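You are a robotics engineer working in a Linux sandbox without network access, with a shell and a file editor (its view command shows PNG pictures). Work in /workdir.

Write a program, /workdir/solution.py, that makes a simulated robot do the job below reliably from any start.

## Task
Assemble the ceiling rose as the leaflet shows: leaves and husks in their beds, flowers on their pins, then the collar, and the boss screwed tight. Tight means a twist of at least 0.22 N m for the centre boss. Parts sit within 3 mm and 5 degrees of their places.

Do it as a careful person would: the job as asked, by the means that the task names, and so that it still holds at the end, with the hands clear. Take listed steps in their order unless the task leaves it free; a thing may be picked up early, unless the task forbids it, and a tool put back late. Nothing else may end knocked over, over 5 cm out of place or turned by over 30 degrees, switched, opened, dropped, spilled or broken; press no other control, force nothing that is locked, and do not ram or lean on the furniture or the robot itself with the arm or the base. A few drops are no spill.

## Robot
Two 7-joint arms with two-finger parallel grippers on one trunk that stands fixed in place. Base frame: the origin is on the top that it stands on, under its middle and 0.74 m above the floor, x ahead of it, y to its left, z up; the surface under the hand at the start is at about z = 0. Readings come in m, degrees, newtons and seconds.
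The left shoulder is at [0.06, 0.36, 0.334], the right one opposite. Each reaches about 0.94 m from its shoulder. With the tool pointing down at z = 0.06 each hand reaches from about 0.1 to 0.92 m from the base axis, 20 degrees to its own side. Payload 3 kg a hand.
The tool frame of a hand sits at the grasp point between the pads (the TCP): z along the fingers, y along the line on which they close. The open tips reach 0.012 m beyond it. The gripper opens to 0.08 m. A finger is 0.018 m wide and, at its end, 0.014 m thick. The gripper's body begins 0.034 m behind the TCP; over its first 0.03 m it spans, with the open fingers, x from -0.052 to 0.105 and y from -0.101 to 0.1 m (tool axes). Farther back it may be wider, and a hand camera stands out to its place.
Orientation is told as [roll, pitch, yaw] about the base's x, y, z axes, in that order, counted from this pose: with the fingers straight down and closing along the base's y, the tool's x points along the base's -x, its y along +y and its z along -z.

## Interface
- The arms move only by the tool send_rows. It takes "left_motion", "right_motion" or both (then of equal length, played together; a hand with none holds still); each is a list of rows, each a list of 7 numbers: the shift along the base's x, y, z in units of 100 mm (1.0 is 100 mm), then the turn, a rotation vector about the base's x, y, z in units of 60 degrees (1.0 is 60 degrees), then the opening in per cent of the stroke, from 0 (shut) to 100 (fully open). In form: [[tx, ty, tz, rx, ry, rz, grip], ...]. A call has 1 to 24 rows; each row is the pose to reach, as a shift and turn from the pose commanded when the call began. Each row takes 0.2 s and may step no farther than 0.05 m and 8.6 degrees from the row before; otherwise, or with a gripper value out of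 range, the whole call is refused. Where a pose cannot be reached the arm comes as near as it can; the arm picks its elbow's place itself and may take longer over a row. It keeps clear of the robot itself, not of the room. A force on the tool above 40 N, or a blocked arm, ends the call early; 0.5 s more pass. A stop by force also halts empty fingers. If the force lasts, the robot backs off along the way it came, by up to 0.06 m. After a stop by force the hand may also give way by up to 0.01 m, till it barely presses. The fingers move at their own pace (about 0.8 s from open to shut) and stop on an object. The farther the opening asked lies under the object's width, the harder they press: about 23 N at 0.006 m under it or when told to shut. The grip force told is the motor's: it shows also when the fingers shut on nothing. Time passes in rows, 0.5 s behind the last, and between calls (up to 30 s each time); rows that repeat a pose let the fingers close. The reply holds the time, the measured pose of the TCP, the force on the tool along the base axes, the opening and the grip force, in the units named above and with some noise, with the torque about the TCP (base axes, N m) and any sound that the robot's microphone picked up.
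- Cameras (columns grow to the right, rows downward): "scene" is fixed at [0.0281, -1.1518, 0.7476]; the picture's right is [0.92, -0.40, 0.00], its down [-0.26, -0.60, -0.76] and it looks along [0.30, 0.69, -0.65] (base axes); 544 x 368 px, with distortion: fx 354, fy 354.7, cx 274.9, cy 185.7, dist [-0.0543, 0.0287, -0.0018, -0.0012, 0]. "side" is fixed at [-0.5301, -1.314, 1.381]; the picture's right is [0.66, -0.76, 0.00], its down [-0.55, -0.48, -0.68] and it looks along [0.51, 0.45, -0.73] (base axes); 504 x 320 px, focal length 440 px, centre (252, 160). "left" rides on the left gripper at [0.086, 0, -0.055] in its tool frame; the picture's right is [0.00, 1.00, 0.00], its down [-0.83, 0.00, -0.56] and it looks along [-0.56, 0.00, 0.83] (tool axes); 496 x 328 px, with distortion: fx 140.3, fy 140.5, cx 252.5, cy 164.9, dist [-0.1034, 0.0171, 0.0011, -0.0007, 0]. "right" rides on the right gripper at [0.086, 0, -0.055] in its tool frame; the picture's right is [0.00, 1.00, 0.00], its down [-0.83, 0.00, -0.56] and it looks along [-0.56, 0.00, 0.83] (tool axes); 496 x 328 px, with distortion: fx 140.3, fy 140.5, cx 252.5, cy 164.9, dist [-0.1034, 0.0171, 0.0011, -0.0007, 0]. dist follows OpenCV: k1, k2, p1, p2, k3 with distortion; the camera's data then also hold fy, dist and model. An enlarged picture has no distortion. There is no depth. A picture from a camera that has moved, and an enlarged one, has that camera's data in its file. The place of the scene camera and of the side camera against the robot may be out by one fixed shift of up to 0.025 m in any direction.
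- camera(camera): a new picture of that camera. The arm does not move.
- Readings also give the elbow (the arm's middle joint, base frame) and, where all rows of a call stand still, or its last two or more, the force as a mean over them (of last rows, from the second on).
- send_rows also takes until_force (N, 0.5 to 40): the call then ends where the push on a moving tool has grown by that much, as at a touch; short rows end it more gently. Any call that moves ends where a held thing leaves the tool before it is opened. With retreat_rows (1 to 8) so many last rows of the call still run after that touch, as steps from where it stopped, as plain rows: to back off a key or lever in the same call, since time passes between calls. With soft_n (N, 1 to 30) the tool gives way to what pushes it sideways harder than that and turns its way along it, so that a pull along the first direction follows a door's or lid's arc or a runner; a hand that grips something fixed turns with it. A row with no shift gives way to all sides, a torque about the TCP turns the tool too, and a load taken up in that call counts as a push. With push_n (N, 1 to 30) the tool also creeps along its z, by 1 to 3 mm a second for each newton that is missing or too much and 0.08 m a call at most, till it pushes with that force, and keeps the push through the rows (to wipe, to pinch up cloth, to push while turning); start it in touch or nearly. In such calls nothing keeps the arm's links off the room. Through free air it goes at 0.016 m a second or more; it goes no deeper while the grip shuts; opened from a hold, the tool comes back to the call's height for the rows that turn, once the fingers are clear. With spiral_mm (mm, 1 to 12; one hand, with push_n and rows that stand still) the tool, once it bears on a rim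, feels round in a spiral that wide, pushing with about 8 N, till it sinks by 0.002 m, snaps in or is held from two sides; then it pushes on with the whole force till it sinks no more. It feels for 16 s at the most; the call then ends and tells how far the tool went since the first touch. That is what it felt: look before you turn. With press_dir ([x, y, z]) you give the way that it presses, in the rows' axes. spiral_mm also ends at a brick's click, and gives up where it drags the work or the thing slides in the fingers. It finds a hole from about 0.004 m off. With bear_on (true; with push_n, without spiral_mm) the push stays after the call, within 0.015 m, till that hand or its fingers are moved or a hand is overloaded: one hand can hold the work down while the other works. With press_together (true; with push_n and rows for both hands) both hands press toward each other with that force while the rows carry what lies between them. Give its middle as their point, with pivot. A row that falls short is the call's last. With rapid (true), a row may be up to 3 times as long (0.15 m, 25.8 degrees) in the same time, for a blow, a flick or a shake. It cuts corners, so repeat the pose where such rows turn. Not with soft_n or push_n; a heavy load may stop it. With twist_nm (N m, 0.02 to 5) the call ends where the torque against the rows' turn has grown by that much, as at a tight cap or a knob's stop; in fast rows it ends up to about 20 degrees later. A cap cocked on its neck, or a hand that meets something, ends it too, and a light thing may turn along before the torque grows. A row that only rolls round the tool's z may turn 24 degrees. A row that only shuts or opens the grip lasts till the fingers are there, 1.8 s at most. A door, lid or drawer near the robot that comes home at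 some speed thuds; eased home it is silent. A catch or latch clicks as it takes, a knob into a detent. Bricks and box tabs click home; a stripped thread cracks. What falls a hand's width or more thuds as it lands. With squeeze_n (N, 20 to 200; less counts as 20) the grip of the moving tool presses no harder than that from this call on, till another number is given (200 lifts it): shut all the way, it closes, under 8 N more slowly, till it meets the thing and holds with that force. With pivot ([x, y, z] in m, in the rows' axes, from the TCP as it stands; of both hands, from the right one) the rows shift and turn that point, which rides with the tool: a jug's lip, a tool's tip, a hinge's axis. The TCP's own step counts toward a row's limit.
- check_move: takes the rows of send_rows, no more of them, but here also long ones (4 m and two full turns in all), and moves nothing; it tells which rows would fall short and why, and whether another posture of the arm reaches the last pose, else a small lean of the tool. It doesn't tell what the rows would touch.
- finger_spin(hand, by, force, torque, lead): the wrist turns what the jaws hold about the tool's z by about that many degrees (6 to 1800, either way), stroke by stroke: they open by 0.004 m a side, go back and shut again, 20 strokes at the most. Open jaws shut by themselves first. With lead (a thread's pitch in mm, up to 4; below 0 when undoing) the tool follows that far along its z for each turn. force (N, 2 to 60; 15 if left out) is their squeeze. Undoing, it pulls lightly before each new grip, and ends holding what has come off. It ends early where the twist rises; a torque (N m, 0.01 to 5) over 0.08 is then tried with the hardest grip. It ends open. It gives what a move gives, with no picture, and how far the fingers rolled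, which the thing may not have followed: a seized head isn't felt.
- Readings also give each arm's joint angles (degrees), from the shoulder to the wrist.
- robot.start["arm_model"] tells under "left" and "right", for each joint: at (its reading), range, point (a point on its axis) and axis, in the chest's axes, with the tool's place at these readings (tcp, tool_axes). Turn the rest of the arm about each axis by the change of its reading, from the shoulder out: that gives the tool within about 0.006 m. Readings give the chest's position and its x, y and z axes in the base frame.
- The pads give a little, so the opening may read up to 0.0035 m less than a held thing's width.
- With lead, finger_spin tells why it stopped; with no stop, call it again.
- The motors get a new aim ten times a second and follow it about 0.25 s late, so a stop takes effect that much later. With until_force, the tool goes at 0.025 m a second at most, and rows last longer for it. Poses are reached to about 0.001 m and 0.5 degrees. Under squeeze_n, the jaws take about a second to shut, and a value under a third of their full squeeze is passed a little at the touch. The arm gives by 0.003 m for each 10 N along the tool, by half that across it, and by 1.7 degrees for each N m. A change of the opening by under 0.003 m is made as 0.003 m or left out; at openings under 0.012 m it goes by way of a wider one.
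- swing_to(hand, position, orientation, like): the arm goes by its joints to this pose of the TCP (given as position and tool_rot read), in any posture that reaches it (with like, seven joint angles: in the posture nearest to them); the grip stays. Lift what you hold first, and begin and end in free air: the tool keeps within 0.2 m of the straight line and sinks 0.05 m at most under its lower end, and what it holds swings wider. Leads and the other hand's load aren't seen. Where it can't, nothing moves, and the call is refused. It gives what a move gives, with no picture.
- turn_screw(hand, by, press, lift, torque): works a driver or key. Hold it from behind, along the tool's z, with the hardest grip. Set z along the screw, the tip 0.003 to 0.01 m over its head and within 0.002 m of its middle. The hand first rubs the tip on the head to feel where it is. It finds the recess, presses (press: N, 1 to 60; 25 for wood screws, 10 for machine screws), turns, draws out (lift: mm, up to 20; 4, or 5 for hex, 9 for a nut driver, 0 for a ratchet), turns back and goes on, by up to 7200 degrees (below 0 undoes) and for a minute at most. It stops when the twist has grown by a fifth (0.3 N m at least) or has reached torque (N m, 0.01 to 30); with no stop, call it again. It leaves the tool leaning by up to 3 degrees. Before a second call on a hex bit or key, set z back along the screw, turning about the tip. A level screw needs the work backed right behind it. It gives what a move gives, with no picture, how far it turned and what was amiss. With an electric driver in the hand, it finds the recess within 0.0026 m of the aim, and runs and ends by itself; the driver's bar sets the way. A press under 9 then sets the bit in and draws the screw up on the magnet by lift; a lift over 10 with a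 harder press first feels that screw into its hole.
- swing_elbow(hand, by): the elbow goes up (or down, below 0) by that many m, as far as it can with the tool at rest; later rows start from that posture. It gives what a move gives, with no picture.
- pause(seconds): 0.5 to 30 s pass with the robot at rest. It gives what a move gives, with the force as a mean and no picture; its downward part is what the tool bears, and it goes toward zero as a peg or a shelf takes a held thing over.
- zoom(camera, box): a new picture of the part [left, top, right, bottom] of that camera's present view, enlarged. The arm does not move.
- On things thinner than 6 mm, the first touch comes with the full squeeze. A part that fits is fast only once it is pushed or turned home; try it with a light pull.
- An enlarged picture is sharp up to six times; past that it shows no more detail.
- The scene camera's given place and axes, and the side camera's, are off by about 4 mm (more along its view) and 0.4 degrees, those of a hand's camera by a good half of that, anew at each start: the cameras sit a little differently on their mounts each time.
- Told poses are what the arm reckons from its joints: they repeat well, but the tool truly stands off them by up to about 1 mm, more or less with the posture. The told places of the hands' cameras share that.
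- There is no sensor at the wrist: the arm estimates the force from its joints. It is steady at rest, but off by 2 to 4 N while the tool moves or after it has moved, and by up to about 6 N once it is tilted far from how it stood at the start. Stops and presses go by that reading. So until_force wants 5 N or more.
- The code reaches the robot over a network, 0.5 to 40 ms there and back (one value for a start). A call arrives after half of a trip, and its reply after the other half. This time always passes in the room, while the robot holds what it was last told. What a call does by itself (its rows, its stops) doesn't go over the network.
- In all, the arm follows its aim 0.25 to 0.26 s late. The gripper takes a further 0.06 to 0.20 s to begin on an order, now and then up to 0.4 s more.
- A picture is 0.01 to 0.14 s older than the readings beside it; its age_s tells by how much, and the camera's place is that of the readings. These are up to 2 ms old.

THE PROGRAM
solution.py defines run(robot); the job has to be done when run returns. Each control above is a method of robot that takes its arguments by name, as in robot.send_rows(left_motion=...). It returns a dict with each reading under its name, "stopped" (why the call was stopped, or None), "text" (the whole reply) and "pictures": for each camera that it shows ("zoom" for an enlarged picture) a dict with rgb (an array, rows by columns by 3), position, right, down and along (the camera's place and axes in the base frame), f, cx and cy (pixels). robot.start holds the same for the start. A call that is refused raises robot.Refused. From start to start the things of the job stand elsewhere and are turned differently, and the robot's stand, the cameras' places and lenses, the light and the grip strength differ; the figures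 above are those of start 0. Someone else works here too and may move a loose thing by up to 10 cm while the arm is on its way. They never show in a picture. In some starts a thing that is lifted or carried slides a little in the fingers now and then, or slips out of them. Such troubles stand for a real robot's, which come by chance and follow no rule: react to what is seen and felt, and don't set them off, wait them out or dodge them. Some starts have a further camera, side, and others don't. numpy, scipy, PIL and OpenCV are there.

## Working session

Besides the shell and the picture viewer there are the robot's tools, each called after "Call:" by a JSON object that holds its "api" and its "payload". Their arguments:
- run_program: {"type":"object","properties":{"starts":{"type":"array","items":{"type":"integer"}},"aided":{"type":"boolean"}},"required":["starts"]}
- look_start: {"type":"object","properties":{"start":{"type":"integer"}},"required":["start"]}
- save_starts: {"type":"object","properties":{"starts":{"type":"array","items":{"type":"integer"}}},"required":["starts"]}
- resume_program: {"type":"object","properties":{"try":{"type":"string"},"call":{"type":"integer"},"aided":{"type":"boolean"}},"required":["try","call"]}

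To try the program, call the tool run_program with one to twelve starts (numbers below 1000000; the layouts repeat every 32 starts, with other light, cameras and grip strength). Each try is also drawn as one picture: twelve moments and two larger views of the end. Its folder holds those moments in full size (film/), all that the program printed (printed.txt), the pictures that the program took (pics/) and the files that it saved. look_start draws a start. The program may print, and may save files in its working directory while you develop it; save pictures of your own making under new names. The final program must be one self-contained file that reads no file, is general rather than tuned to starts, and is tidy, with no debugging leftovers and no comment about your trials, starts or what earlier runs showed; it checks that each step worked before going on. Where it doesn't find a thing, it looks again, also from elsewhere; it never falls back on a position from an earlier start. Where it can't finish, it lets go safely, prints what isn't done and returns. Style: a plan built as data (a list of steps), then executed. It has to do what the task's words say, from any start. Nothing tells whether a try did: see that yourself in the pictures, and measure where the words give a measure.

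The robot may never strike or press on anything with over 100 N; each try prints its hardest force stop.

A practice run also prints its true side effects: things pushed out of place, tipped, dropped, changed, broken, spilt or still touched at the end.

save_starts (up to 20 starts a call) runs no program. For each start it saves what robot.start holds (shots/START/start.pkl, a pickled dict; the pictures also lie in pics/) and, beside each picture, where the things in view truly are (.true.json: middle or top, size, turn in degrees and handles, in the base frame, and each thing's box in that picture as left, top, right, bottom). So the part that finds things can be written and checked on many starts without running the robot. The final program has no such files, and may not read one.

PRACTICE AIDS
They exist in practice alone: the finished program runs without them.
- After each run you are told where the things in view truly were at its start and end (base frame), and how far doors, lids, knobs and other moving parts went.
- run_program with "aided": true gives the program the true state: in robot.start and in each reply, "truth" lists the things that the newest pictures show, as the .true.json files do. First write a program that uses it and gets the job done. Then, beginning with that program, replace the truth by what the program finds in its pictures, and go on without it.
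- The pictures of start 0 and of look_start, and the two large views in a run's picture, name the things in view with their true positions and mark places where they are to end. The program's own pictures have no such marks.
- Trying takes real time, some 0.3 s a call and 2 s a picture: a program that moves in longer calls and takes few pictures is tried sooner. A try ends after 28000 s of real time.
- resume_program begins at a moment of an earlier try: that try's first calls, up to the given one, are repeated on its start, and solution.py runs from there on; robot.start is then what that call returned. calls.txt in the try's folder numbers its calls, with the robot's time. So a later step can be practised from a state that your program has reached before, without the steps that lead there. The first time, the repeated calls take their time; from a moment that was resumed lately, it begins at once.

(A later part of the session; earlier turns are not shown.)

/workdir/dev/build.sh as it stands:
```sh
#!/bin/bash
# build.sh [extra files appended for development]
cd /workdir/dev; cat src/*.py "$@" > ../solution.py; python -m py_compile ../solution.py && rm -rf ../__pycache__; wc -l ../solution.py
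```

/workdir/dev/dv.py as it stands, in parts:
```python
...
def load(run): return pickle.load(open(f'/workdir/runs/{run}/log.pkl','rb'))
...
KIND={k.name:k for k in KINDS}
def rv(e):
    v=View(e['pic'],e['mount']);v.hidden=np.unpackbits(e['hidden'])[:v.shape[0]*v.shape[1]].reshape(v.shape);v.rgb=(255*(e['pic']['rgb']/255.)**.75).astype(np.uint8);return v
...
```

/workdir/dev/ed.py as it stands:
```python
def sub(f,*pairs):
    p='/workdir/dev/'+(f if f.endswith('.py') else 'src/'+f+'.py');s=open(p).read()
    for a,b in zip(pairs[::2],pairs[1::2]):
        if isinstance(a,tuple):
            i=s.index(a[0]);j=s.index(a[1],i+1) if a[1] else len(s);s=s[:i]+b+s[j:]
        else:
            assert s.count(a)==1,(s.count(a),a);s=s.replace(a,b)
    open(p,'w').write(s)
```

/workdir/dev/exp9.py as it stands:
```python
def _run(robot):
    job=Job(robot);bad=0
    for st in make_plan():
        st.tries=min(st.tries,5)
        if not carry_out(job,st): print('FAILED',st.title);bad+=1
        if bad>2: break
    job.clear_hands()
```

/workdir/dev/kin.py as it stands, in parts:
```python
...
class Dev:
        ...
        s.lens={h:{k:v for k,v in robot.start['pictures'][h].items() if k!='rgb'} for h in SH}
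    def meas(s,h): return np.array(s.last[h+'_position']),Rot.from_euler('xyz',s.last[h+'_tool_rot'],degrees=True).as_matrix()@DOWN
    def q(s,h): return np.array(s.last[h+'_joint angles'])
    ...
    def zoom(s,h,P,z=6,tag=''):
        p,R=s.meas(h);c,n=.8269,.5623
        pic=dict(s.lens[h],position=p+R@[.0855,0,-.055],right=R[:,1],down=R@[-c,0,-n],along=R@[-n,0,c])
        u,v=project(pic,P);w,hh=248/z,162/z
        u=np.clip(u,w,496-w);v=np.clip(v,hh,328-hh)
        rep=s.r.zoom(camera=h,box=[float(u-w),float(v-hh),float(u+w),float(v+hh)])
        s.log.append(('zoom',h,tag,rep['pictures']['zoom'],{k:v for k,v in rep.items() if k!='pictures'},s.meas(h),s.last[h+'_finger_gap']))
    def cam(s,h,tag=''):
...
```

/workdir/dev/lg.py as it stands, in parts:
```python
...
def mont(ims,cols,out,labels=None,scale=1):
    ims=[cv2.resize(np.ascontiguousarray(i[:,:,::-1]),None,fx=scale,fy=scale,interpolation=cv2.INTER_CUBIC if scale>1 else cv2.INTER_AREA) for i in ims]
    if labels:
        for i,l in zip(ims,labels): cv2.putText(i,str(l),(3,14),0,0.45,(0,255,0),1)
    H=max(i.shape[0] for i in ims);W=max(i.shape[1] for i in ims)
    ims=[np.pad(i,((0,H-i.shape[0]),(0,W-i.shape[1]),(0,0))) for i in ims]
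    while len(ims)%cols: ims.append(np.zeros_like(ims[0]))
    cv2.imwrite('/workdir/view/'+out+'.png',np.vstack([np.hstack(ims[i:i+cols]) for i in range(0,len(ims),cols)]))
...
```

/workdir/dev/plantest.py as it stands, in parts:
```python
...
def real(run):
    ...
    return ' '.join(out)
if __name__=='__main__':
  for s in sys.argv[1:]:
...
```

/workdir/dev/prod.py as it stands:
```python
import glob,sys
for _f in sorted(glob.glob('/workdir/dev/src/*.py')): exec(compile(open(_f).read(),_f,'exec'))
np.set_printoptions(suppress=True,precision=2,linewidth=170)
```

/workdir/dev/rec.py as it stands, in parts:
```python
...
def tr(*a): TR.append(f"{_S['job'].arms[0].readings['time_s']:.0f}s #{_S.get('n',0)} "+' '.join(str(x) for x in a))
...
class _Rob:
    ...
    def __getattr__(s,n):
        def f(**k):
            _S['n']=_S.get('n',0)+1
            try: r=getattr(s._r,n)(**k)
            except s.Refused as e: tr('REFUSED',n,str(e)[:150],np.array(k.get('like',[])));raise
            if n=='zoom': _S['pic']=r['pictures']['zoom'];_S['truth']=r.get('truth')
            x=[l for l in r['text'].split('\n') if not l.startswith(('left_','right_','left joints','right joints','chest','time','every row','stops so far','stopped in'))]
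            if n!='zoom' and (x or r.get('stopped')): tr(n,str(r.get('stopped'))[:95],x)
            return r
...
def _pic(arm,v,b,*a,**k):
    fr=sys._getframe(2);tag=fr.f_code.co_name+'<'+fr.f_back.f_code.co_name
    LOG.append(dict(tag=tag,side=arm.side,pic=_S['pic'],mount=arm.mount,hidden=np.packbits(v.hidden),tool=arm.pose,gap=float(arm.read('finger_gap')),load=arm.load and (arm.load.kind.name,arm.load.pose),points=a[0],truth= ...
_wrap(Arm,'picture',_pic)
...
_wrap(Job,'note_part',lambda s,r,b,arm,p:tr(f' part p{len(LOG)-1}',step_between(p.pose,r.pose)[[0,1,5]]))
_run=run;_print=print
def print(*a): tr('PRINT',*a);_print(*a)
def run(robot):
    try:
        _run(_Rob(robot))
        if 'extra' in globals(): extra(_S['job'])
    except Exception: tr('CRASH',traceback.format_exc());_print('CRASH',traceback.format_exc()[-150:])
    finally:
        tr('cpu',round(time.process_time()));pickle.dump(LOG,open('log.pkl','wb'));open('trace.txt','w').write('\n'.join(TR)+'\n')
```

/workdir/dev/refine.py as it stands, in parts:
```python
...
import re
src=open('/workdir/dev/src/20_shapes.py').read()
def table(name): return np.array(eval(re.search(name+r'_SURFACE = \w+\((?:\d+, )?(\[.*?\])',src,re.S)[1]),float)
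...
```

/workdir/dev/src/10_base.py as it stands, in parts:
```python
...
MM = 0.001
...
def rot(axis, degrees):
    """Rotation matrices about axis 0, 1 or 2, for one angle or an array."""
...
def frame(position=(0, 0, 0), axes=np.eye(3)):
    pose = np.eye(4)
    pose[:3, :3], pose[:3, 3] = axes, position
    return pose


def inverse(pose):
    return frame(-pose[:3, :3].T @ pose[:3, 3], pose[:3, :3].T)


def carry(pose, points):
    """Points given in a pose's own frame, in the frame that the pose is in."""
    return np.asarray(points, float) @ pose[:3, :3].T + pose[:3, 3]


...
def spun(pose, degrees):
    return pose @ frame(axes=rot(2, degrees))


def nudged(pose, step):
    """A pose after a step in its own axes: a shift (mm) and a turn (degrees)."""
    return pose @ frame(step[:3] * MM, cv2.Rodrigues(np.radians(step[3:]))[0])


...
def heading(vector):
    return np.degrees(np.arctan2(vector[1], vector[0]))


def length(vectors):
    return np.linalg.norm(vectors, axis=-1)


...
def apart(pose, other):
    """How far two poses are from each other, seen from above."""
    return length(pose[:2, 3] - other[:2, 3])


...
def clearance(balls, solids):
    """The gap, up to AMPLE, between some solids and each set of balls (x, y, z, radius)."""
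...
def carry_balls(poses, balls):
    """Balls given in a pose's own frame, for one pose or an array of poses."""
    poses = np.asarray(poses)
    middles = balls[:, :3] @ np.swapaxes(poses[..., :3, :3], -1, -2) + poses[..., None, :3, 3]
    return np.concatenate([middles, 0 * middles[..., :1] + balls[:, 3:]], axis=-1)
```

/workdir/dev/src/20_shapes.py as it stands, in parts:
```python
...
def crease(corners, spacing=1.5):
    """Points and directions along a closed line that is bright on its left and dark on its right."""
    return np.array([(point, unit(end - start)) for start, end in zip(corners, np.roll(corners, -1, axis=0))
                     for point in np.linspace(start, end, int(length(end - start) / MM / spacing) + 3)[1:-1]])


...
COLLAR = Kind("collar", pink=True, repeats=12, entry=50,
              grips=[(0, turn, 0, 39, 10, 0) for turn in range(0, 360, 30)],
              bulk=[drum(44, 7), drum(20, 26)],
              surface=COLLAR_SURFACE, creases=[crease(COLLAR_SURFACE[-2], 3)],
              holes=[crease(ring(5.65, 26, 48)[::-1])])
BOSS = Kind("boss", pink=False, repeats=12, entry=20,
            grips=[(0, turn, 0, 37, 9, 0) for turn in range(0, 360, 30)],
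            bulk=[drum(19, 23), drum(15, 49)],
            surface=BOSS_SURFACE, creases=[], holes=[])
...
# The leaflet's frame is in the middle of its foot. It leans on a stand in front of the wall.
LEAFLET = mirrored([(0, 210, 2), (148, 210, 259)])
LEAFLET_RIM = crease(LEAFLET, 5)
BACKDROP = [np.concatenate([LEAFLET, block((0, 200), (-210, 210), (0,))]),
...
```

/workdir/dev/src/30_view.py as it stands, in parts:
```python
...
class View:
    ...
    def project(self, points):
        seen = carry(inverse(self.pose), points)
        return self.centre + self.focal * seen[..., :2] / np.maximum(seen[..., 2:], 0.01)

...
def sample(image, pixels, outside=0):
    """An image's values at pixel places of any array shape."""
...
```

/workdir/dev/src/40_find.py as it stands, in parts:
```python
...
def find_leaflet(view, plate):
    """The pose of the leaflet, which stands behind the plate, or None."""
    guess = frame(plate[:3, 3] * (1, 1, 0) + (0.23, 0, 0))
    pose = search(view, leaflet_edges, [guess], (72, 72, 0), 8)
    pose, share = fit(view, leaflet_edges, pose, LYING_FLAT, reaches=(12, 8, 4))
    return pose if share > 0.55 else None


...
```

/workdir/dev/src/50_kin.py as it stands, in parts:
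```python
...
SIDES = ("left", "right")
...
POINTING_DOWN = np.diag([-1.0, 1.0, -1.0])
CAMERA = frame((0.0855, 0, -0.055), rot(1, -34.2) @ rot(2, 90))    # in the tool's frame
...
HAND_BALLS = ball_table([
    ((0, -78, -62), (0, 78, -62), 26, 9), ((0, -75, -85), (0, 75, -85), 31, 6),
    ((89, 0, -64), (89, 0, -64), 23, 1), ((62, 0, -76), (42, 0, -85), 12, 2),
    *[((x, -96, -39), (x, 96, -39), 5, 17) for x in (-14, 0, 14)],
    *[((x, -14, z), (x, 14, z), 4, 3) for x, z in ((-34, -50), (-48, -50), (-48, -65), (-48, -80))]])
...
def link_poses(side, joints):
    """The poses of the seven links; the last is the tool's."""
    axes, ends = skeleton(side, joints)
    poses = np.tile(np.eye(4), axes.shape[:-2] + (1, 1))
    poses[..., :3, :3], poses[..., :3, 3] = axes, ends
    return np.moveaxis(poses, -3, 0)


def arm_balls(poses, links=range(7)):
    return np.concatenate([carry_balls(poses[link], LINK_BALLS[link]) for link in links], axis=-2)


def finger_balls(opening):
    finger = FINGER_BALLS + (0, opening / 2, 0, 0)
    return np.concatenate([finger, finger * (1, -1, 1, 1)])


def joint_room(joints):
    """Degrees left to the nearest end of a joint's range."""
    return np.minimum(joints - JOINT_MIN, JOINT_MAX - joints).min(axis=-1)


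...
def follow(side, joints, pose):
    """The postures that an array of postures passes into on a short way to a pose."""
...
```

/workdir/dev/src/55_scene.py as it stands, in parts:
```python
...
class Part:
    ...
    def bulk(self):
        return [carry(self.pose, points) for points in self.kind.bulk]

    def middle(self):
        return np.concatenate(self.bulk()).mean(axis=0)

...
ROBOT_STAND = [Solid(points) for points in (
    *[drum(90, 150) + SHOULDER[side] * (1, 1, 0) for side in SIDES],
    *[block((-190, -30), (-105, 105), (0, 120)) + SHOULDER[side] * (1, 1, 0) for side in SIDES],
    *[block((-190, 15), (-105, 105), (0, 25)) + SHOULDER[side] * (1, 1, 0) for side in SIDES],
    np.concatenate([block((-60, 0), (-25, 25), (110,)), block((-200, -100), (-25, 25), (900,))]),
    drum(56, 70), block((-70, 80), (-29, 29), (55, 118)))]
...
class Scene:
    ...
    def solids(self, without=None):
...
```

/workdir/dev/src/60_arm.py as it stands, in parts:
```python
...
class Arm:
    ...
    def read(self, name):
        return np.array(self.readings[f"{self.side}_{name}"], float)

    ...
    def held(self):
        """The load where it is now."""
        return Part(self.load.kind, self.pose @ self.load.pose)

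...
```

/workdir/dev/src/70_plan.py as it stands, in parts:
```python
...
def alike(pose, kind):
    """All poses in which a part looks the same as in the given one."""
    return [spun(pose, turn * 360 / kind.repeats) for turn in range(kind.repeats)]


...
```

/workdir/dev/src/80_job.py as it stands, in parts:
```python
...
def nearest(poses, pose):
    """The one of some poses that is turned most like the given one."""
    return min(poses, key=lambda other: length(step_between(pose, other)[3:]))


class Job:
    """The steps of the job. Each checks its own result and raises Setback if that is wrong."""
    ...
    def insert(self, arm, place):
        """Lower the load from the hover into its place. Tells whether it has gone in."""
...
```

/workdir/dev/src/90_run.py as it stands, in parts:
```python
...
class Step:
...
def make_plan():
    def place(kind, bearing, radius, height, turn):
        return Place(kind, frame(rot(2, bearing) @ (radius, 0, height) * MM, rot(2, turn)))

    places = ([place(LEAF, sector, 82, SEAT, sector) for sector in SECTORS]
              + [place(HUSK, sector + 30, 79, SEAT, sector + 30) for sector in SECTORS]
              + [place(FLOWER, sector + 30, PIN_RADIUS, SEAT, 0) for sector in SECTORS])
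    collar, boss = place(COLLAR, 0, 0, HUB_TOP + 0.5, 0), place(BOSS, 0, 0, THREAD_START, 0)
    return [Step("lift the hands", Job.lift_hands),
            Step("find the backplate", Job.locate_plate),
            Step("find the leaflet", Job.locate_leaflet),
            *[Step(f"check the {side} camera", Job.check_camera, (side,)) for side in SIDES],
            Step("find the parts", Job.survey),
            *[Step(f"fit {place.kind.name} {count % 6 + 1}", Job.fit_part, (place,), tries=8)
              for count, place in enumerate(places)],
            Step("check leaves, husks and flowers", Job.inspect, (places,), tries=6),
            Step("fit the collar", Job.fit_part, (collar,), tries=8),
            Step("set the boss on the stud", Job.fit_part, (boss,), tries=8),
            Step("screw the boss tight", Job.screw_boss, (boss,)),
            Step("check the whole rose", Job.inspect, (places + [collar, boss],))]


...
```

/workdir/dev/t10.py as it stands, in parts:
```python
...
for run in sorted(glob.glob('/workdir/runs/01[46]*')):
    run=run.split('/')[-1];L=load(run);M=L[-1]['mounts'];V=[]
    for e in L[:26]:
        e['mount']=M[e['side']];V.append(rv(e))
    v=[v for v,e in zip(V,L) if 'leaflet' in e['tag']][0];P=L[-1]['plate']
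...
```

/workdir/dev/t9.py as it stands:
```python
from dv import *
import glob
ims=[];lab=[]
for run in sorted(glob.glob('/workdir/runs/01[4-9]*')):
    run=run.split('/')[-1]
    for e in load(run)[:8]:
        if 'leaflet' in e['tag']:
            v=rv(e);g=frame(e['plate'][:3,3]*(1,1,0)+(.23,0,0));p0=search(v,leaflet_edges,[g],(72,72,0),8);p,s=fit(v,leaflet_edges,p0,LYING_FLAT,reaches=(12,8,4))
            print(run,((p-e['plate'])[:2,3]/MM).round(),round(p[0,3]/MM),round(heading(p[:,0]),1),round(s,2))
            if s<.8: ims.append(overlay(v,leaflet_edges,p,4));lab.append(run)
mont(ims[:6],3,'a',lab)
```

View /workdir/view/a.png

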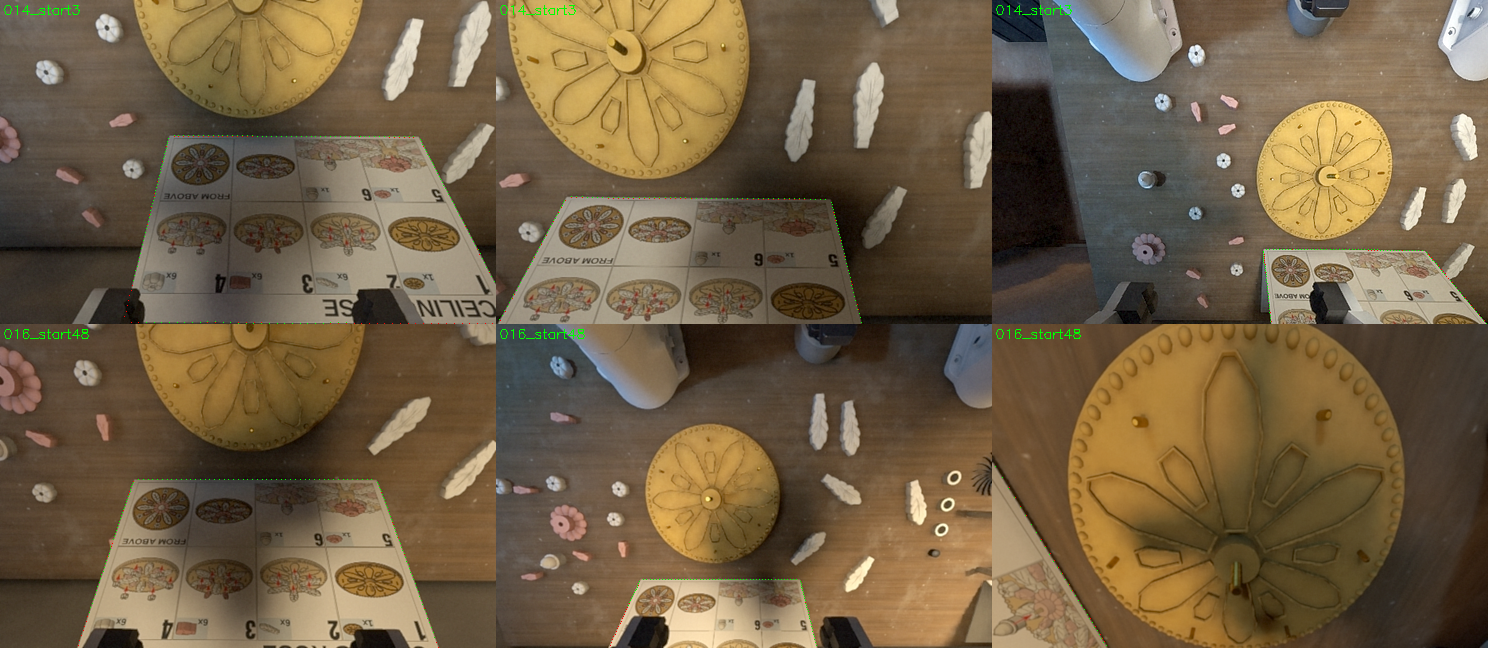

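```bash
cd /workdir/dev; export OMP_NUM_THREADS=1; python - <<'E'
from ed import sub
sub('20_shapes','(0, 210, 2), (148, 210, 259)','(0, 210, 4), (149, 210, 262)','LEAFLET_RIM = crease(LEAFLET, 5)','LEAFLET_RIM = np.array([edge for edge in crease(LEAFLET, 5) if edge[0, 2] < 0.25])')
sub('40_find','(72, 72, 0), 8)','(72, 140, 0), 7)','reaches=(12, 8, 4))','reaches=(16, 12, 8, 4))')
sub('90_run','''            Step("find the parts"''','''            Step("measure the leaflet", Job.locate_leaflet),
            Step("find the parts"''')
sub('t9.py',"    for e in load(run)[:8]:\n","    L=load(run)\n    for e in L[:3]:\n","v=rv(e);g=",("p1=find_leaflet(rv(e),e['plate']);e['mount']=L[-1]['mounts'][e['side']];v=rv(e);g="),"(72,72,0),8","(72,140,0),7","(12,8,4)","(16,12,8,4)","((p-e['plate'])[:2,3]/MM).round(),round(p[0,3]/MM)","p1[:2,3]/MM,p[:2,3]/MM","mont(ims[:6],3,'a',lab)","")
E
python t9.py
cat > mock.py <<'E'
# mock.py SEED RUN... : the job's logic on a kinematic stand-in for the robot, with an oracle for the pictures
import prod,time,traceback
from plantest import *
class Refused(Exception): pass
class Mock:
    Refused=Refused
    def __init__(s,sc,rng,drop=0):
        s.sc=sc;s.rng=rng;s.drop=drop;s.q={'left':np.array([31.2,25.1,4.8,90.6,-2.3,64.5,36.6]),'right':np.array([-18.4,-20.3,0.5,138.7,0.2,61.5,-18.])}
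        s.gap={k:.08 for k in SIDES};s.held={k:None for k in SIDES};s.t=0;s.n=0;s.notes=[]
        s.start=s.reply();s.start['pictures']={k:dict(f=140.3,cx=252,cy=165,rgb=np.zeros((328,496,3),np.uint8)) for k in SIDES}
    def pose(s,k): return link_poses(k,s.q[k])[6]
    def reply(s,stopped=None):
        r=dict(stopped=stopped,text='',time_s=s.t);s.n+=1
        for k in SIDES:
            P=s.pose(k);r.update({k+'_position':P[:3,3],k+'_tool_rot':Rotation.from_matrix(P[:3,:3]@POINTING_DOWN).as_euler('xyz',degrees=True),k+'_finger_gap':s.gap[k],k+'_joint angles':s.q[k],k+'_force':np.zeros(3),k+'_gripper_force':0})
        return r
    def rest(s,p):
        on=apart(p.pose,s.sc.plate)
        return 0 if on>.156 else .0215 if on>.01 else .0415 if p.kind is COLLAR else .0765
    def settle(s,p):
        p.pose=frame((*p.pose[:2,3],min(s.rest(p),max(p.pose[2,3],0)+.002) if p.kind is BOSS else s.rest(p)),rot(2,heading(p.pose[:,0])))
    def moved(s,k,what):
        P=s.pose(k)
        if s.held[k]:
            p,off=s.held[k];p.pose=P@off
            if p.pose[2,3]>.05 and s.rng.random()<s.drop and apart(p.pose,s.sc.plate)>.21 and all(apart(p.pose,o.pose)>.06 for o in s.sc.loose if o is not p) and p.pose[0,3]<.48:
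                s.held[k]=None;s.gap[k]=0;s.settle(p);return 'the held thing left the tool'
    def hit(s,k,Q,what):
        so=s.sc.solids(without=s.held[k] and s.held[k][0])+ROBOT_STAND;L=link_poses(k,np.array(Q))
        g=clearance(np.concatenate([arm_balls(L,range(2,7)),carry_balls(L[6],np.r_[HAND_BALLS,finger_balls(s.gap[k])])],axis=1),so).min()
        if g<-.0015: s.notes.append(f'HIT {what} {k} {g/MM:.0f} at {(L[6][-1,:3,3]/MM).round()}')
    def check_move(s,**k): return dict(text='ok')
    def send_rows(s,left_motion=None,right_motion=None,**o):
        k='left' if left_motion else 'right';R=np.array(left_motion or right_motion);P=s.pose(k);Q=[]
        d=np.diff(np.r_[np.zeros((1,7)),R],axis=0)
        assert len(R)<=24 and length(d[:,:3]).max()<=.5 and length(d[:,3:6]).max()*60<=8.6 and 0<=R[-1,6]<=100,R
        for r in R:
            T=frame(P[:3,3]+r[:3]/10,Rotation.from_rotvec(r[3:6]*60,degrees=True).as_matrix()@P[:3,:3]);s.q[k]=follow(k,[s.q[k]],T)[0][0];Q.append(s.q[k]);s.t+=.2
            if joint_room(s.q[k])<-3: s.notes.append('LIMIT')
            st=s.moved(k,'rows')
            if st: return s.reply(st)
        s.hit(k,Q,'rows');g=R[-1,6]*.0008;P=s.pose(k);s.t+=.5
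        if s.held[k] and g>s.gap[k]: s.settle(s.held[k][0]);s.held[k]=None
        if g==0 and not s.held[k] and s.gap[k]>0:
            for p in s.sc.loose:
                if length(p.middle()-P[:3,3])<.038:
                    pv=frame(carry(p.pose,(p.kind.grips[0][0]*MM,0,0)));a=(heading(P[:,1])-heading(p.pose[:,1])+45)%90-45 if p.kind.repeats==1 else 0
                    p.pose=spun(pv,a)@inverse(pv)@p.pose;y=carry(inverse(P)@p.pose,p.kind.bulk[-1 if p.kind is COLLAR else 0])[:,1]
                    p.pose=frame(-P[:3,1]*(y.max()+y.min())/2)@p.pose;s.gap[k]=np.ptp(y)-.001;s.held[k]=(p,inverse(P)@p.pose);break
        if not s.held[k]: s.gap[k]=g
        return s.reply()
    def swing_to(s,hand,like,**o):
        Q=np.linspace(s.q[hand],like,20);s.t+=3;s.hit(hand,Q,'swing')
        for q in Q:
            s.q[hand]=q;st=s.moved(hand,'swing')
            if st: return s.reply(st)
        return s.reply()
    def finger_spin(s,hand,**o):
        b=[p for p in s.sc.loose if p.kind is BOSS][0];b.pose[2,3]=.0675;s.gap[hand]=.055;return s.reply('the twist at the wrist rose to the torque asked for')
    def zoom(s,camera,box):
        C=s.pose(camera)@CAMERA;z=62/(box[2]-box[0])
        return dict(pictures=dict(zoom=dict(position=C[:3,3],right=C[:3,0],down=C[:3,1],along=C[:3,2],f=140.3*z,cx=(252-box[0])*z,cy=(165-box[1])*z,rgb=np.zeros((41,62,3),np.uint8))))
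def trial(run_,seed):
    rng=np.random.default_rng(seed);sc=real(run_);R=Mock(sc,rng,.01*(seed>0));noisy=lambda P:nudged(P,np.r_[rng.normal(0,.3,2),0,0,0,rng.normal(0,.1)])
    sees=lambda v,p:sample(v.hidden,v.project(p.middle()),1)<.5
    prod.spot_plate=lambda v:sc.plate[:3,3].copy();prod.find_plate=lambda *a,**k:noisy(sc.plate);prod.find_leaflet=lambda *a:sc.leaflet
    prod.true_mount=lambda v,p:(np.zeros(6),p) if len(v)>=3 else 1/0
    prod.find_parts=lambda v,*a,**k:[Part(p.kind,noisy(p.pose)) for p in sc.loose if sees(v,p) and p.pose[2,3]==0]
    prod.find_again=lambda v,q,*a,**k:next((noisy(p.pose) for p in sc.loose if p.kind is q.kind and apart(p.pose,q.pose)<.008),None)
    prod.find_in_hand=lambda v,tool,ld,gap:nearest(alike([h for h in R.held.values() if h][0][1],ld.kind),ld.pose)
    prod.boss_height=lambda v,p:[p for p in sc.loose if p.kind is BOSS][0].pose[2,3]/MM
    prod.print=lambda *a:R.notes.append(' '.join(map(str,a))[:90]);t=time.time()
    try: prod.run(R)
    except Exception: R.notes.append(traceback.format_exc()[-700:])
    print(run_,f'{R.t:.0f}s sim {R.n} calls {time.time()-t:.0f}s cpu',R.notes,flush=True)
if __name__=='__main__':
    for r in sys.argv[2:]: trial(r,int(sys.argv[1]))
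E
(python mock.py 0 014_start3 014_start7 & python mock.py 1 014_start16 014_start31; wait)
```

```text
014_start1 [ 527.28 -362.97] [ 528.49 -361.66] -0.1 1.0
014_start15 [520.72 233.25] [519.38 232.17] -0.3 1.0
014_start16 [ 524.21 -216.4 ] [ 526.64 -215.22] -0.2 0.99
014_start3 [513.99 128.58] [516.15 127.5 ] -0.5 1.0
014_start31 [524.09 181.84] [526.23 184.79] -0.0 0.98
014_start7 [ 521.4  -333.97] [ 524.14 -333.89] -0.8 0.98
015_start16 [ 524.41 -216.57] [ 526.81 -215.31] -0.1 0.99
015_start7 [ 521.34 -333.78] [ 524.07 -333.23] -0.9 0.98
016_start39 [ 522.61 -334.24] [ 523.74 -335.14] -0.9 0.98
016_start40 [524.34 186.49] [525.37 184.01] 0.2 0.99
016_start44 [524.78 181.81] [527.33 183.36] 0.2 1.0
016_start48 [ 531.63 -211.41] [ 526.59 -214.11] 0.1 0.99
016_start50 [ 526.26 -145.56] [ 525.22 -145.72] -0.5 1.0
016_start57 [521.76 140.02] [521.1  140.71] -1.4 1.0
016_start59 [525.14 -14.65] [525.93 -15.4 ] 0.3 1.0
016_start61 [ 525.82 -213.36] [ 526.72 -214.96] -0.2 1.0
014_start16 398s sim 202 calls 6s cpu ['fit leaf 1: no leaf was to be had', 'fit leaf 1: no leaf was to be had', 'fit leaf 1: no leaf was to be had', 'fit leaf 1: no leaf was to be had', 'fit leaf 1: no leaf was to be had', 'fit leaf 1: no leaf was to be had', 'fit leaf 1: no leaf was to be had', 'fit leaf 1: no leaf was to be had', 'Not done: fit leaf 1; fit leaf 2; fit leaf 3; fit leaf 4; fit leaf 5; fit leaf 6; fit husk']
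014_start3 407s sim 205 calls 6s cpu ['fit leaf 1: no leaf was to be had', 'fit leaf 1: no leaf was to be had', 'fit leaf 1: no leaf was to be had', 'fit leaf 1: no leaf was to be had', 'fit leaf 1: no leaf was to be had', 'fit leaf 1: no leaf was to be had', 'fit leaf 1: no leaf was to be had', 'fit leaf 1: no leaf was to be had', 'Not done: fit leaf 1; fit leaf 2; fit leaf 3; fit leaf 4; fit leaf 5; fit leaf 6; fit husk']
014_start31 401s sim 203 calls 6s cpu ['fit leaf 1: no leaf was to be had', 'fit leaf 1: no leaf was to be had', 'fit leaf 1: no leaf was to be had', 'fit leaf 1: no leaf was to be had', 'fit leaf 1: no leaf was to be had', 'fit leaf 1: no leaf was to be had', 'fit leaf 1: no leaf was to be had', 'fit leaf 1: no leaf was to be had', 'Not done: fit leaf 1; fit leaf 2; fit leaf 3; fit leaf 4; fit leaf 5; fit leaf 6; fit husk']
014_start7 401s sim 203 calls 6s cpu ['fit leaf 1: no leaf was to be had', 'fit leaf 1: no leaf was to be had', 'fit leaf 1: no leaf was to be had', 'fit leaf 1: no leaf was to be had', 'fit leaf 1: no leaf was to be had', 'fit leaf 1: no leaf was to be had', 'fit leaf 1: no leaf was to be had', 'fit leaf 1: no leaf was to be had', 'Not done: fit leaf 1; fit leaf 2; fit leaf 3; fit leaf 4; fit leaf 5; fit leaf 6; fit husk']
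```

```bash
cd /workdir/dev; export OMP_NUM_THREADS=1; sed -i 's/p.pose\[2,3\]==0\]/p.pose[2,3]<.002]/; s/s cpu.,R.notes,/s cpu'"'"',list(dict.fromkeys(R.notes)),/' mock.py; (python mock.py 0 014_start3 014_start7 & python mock.py 1 014_start16 014_start31; wait)
```

```text
014_start3 840s sim 435 calls 22s cpu ['fit leaf 2: the right arm finds no free way']
014_start16 892s sim 467 calls 36s cpu ['fit husk 6: the fingers did not get hold of a husk', 'fit husk 6: a husk is not where it was', 'fit flower 6: a flower has slipped out of the fingers', 'fit the collar: a collar has slipped out of the fingers']
014_start31 849s sim 444 calls 26s cpu []
014_start7 844s sim 441 calls 40s cpu []
```

```bash
cd /workdir/dev; export OMP_NUM_THREADS=1; ./build.sh rec.py exp9.py; cd /tmp && python - <<'E'
import sys;sys.path.insert(0,'/workdir/dev')
import mock,prod
exec(open('/workdir/dev/rec.py').read().replace("_run=run;_print=print\ndef print(*a): tr('PRINT',*a);_print(*a)","_run=run;_print=print")+open('/workdir/dev/exp9.py').read(),prod.__dict__)
mock.trial('014_start15',0)
E
tail -3 /tmp/trace.txt
```

```text
1671 ../solution.py
CRASH in picture
    reply = self.robot.zoom(camera=self.side, box=np.r_[corner, corner + size].tolist())
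  File "<string>", line 27, in f
KeyError: 'text'

014_start15 10s sim 6 calls 0s cpu []
KeyError: 'text'

10s #6 cpu 0
```

```bash
cd /workdir/dev; export OMP_NUM_THREADS=1; sed -i "s/return dict(pictures=dict(zoom/return dict(text='',pictures=dict(zoom/" mock.py; cat > smoke.py <<'E'
# runs the built solution.py on the mock
import sys,os;sys.path.insert(0,'/workdir/dev');os.chdir('/tmp')
import mock,prod
exec(compile(open('/workdir/solution.py').read(),'solution.py','exec'),prod.__dict__)
import plantest,dv
for m in (mock,plantest,dv):
    for k in ('LEAF','HUSK','FLOWER','COLLAR','BOSS','KINDS','Part','Scene'): setattr(m,k,getattr(prod,k))
dv.KIND.update({k.name:k for k in prod.KINDS})
mock.trial('014_start15',1)
E
python smoke.py; tail -2 /tmp/trace.txt
```

```text
014_start15 773s sim 406 calls 23s cpu []
770s #574 swing_to None ['']
773s #574 cpu 23
```

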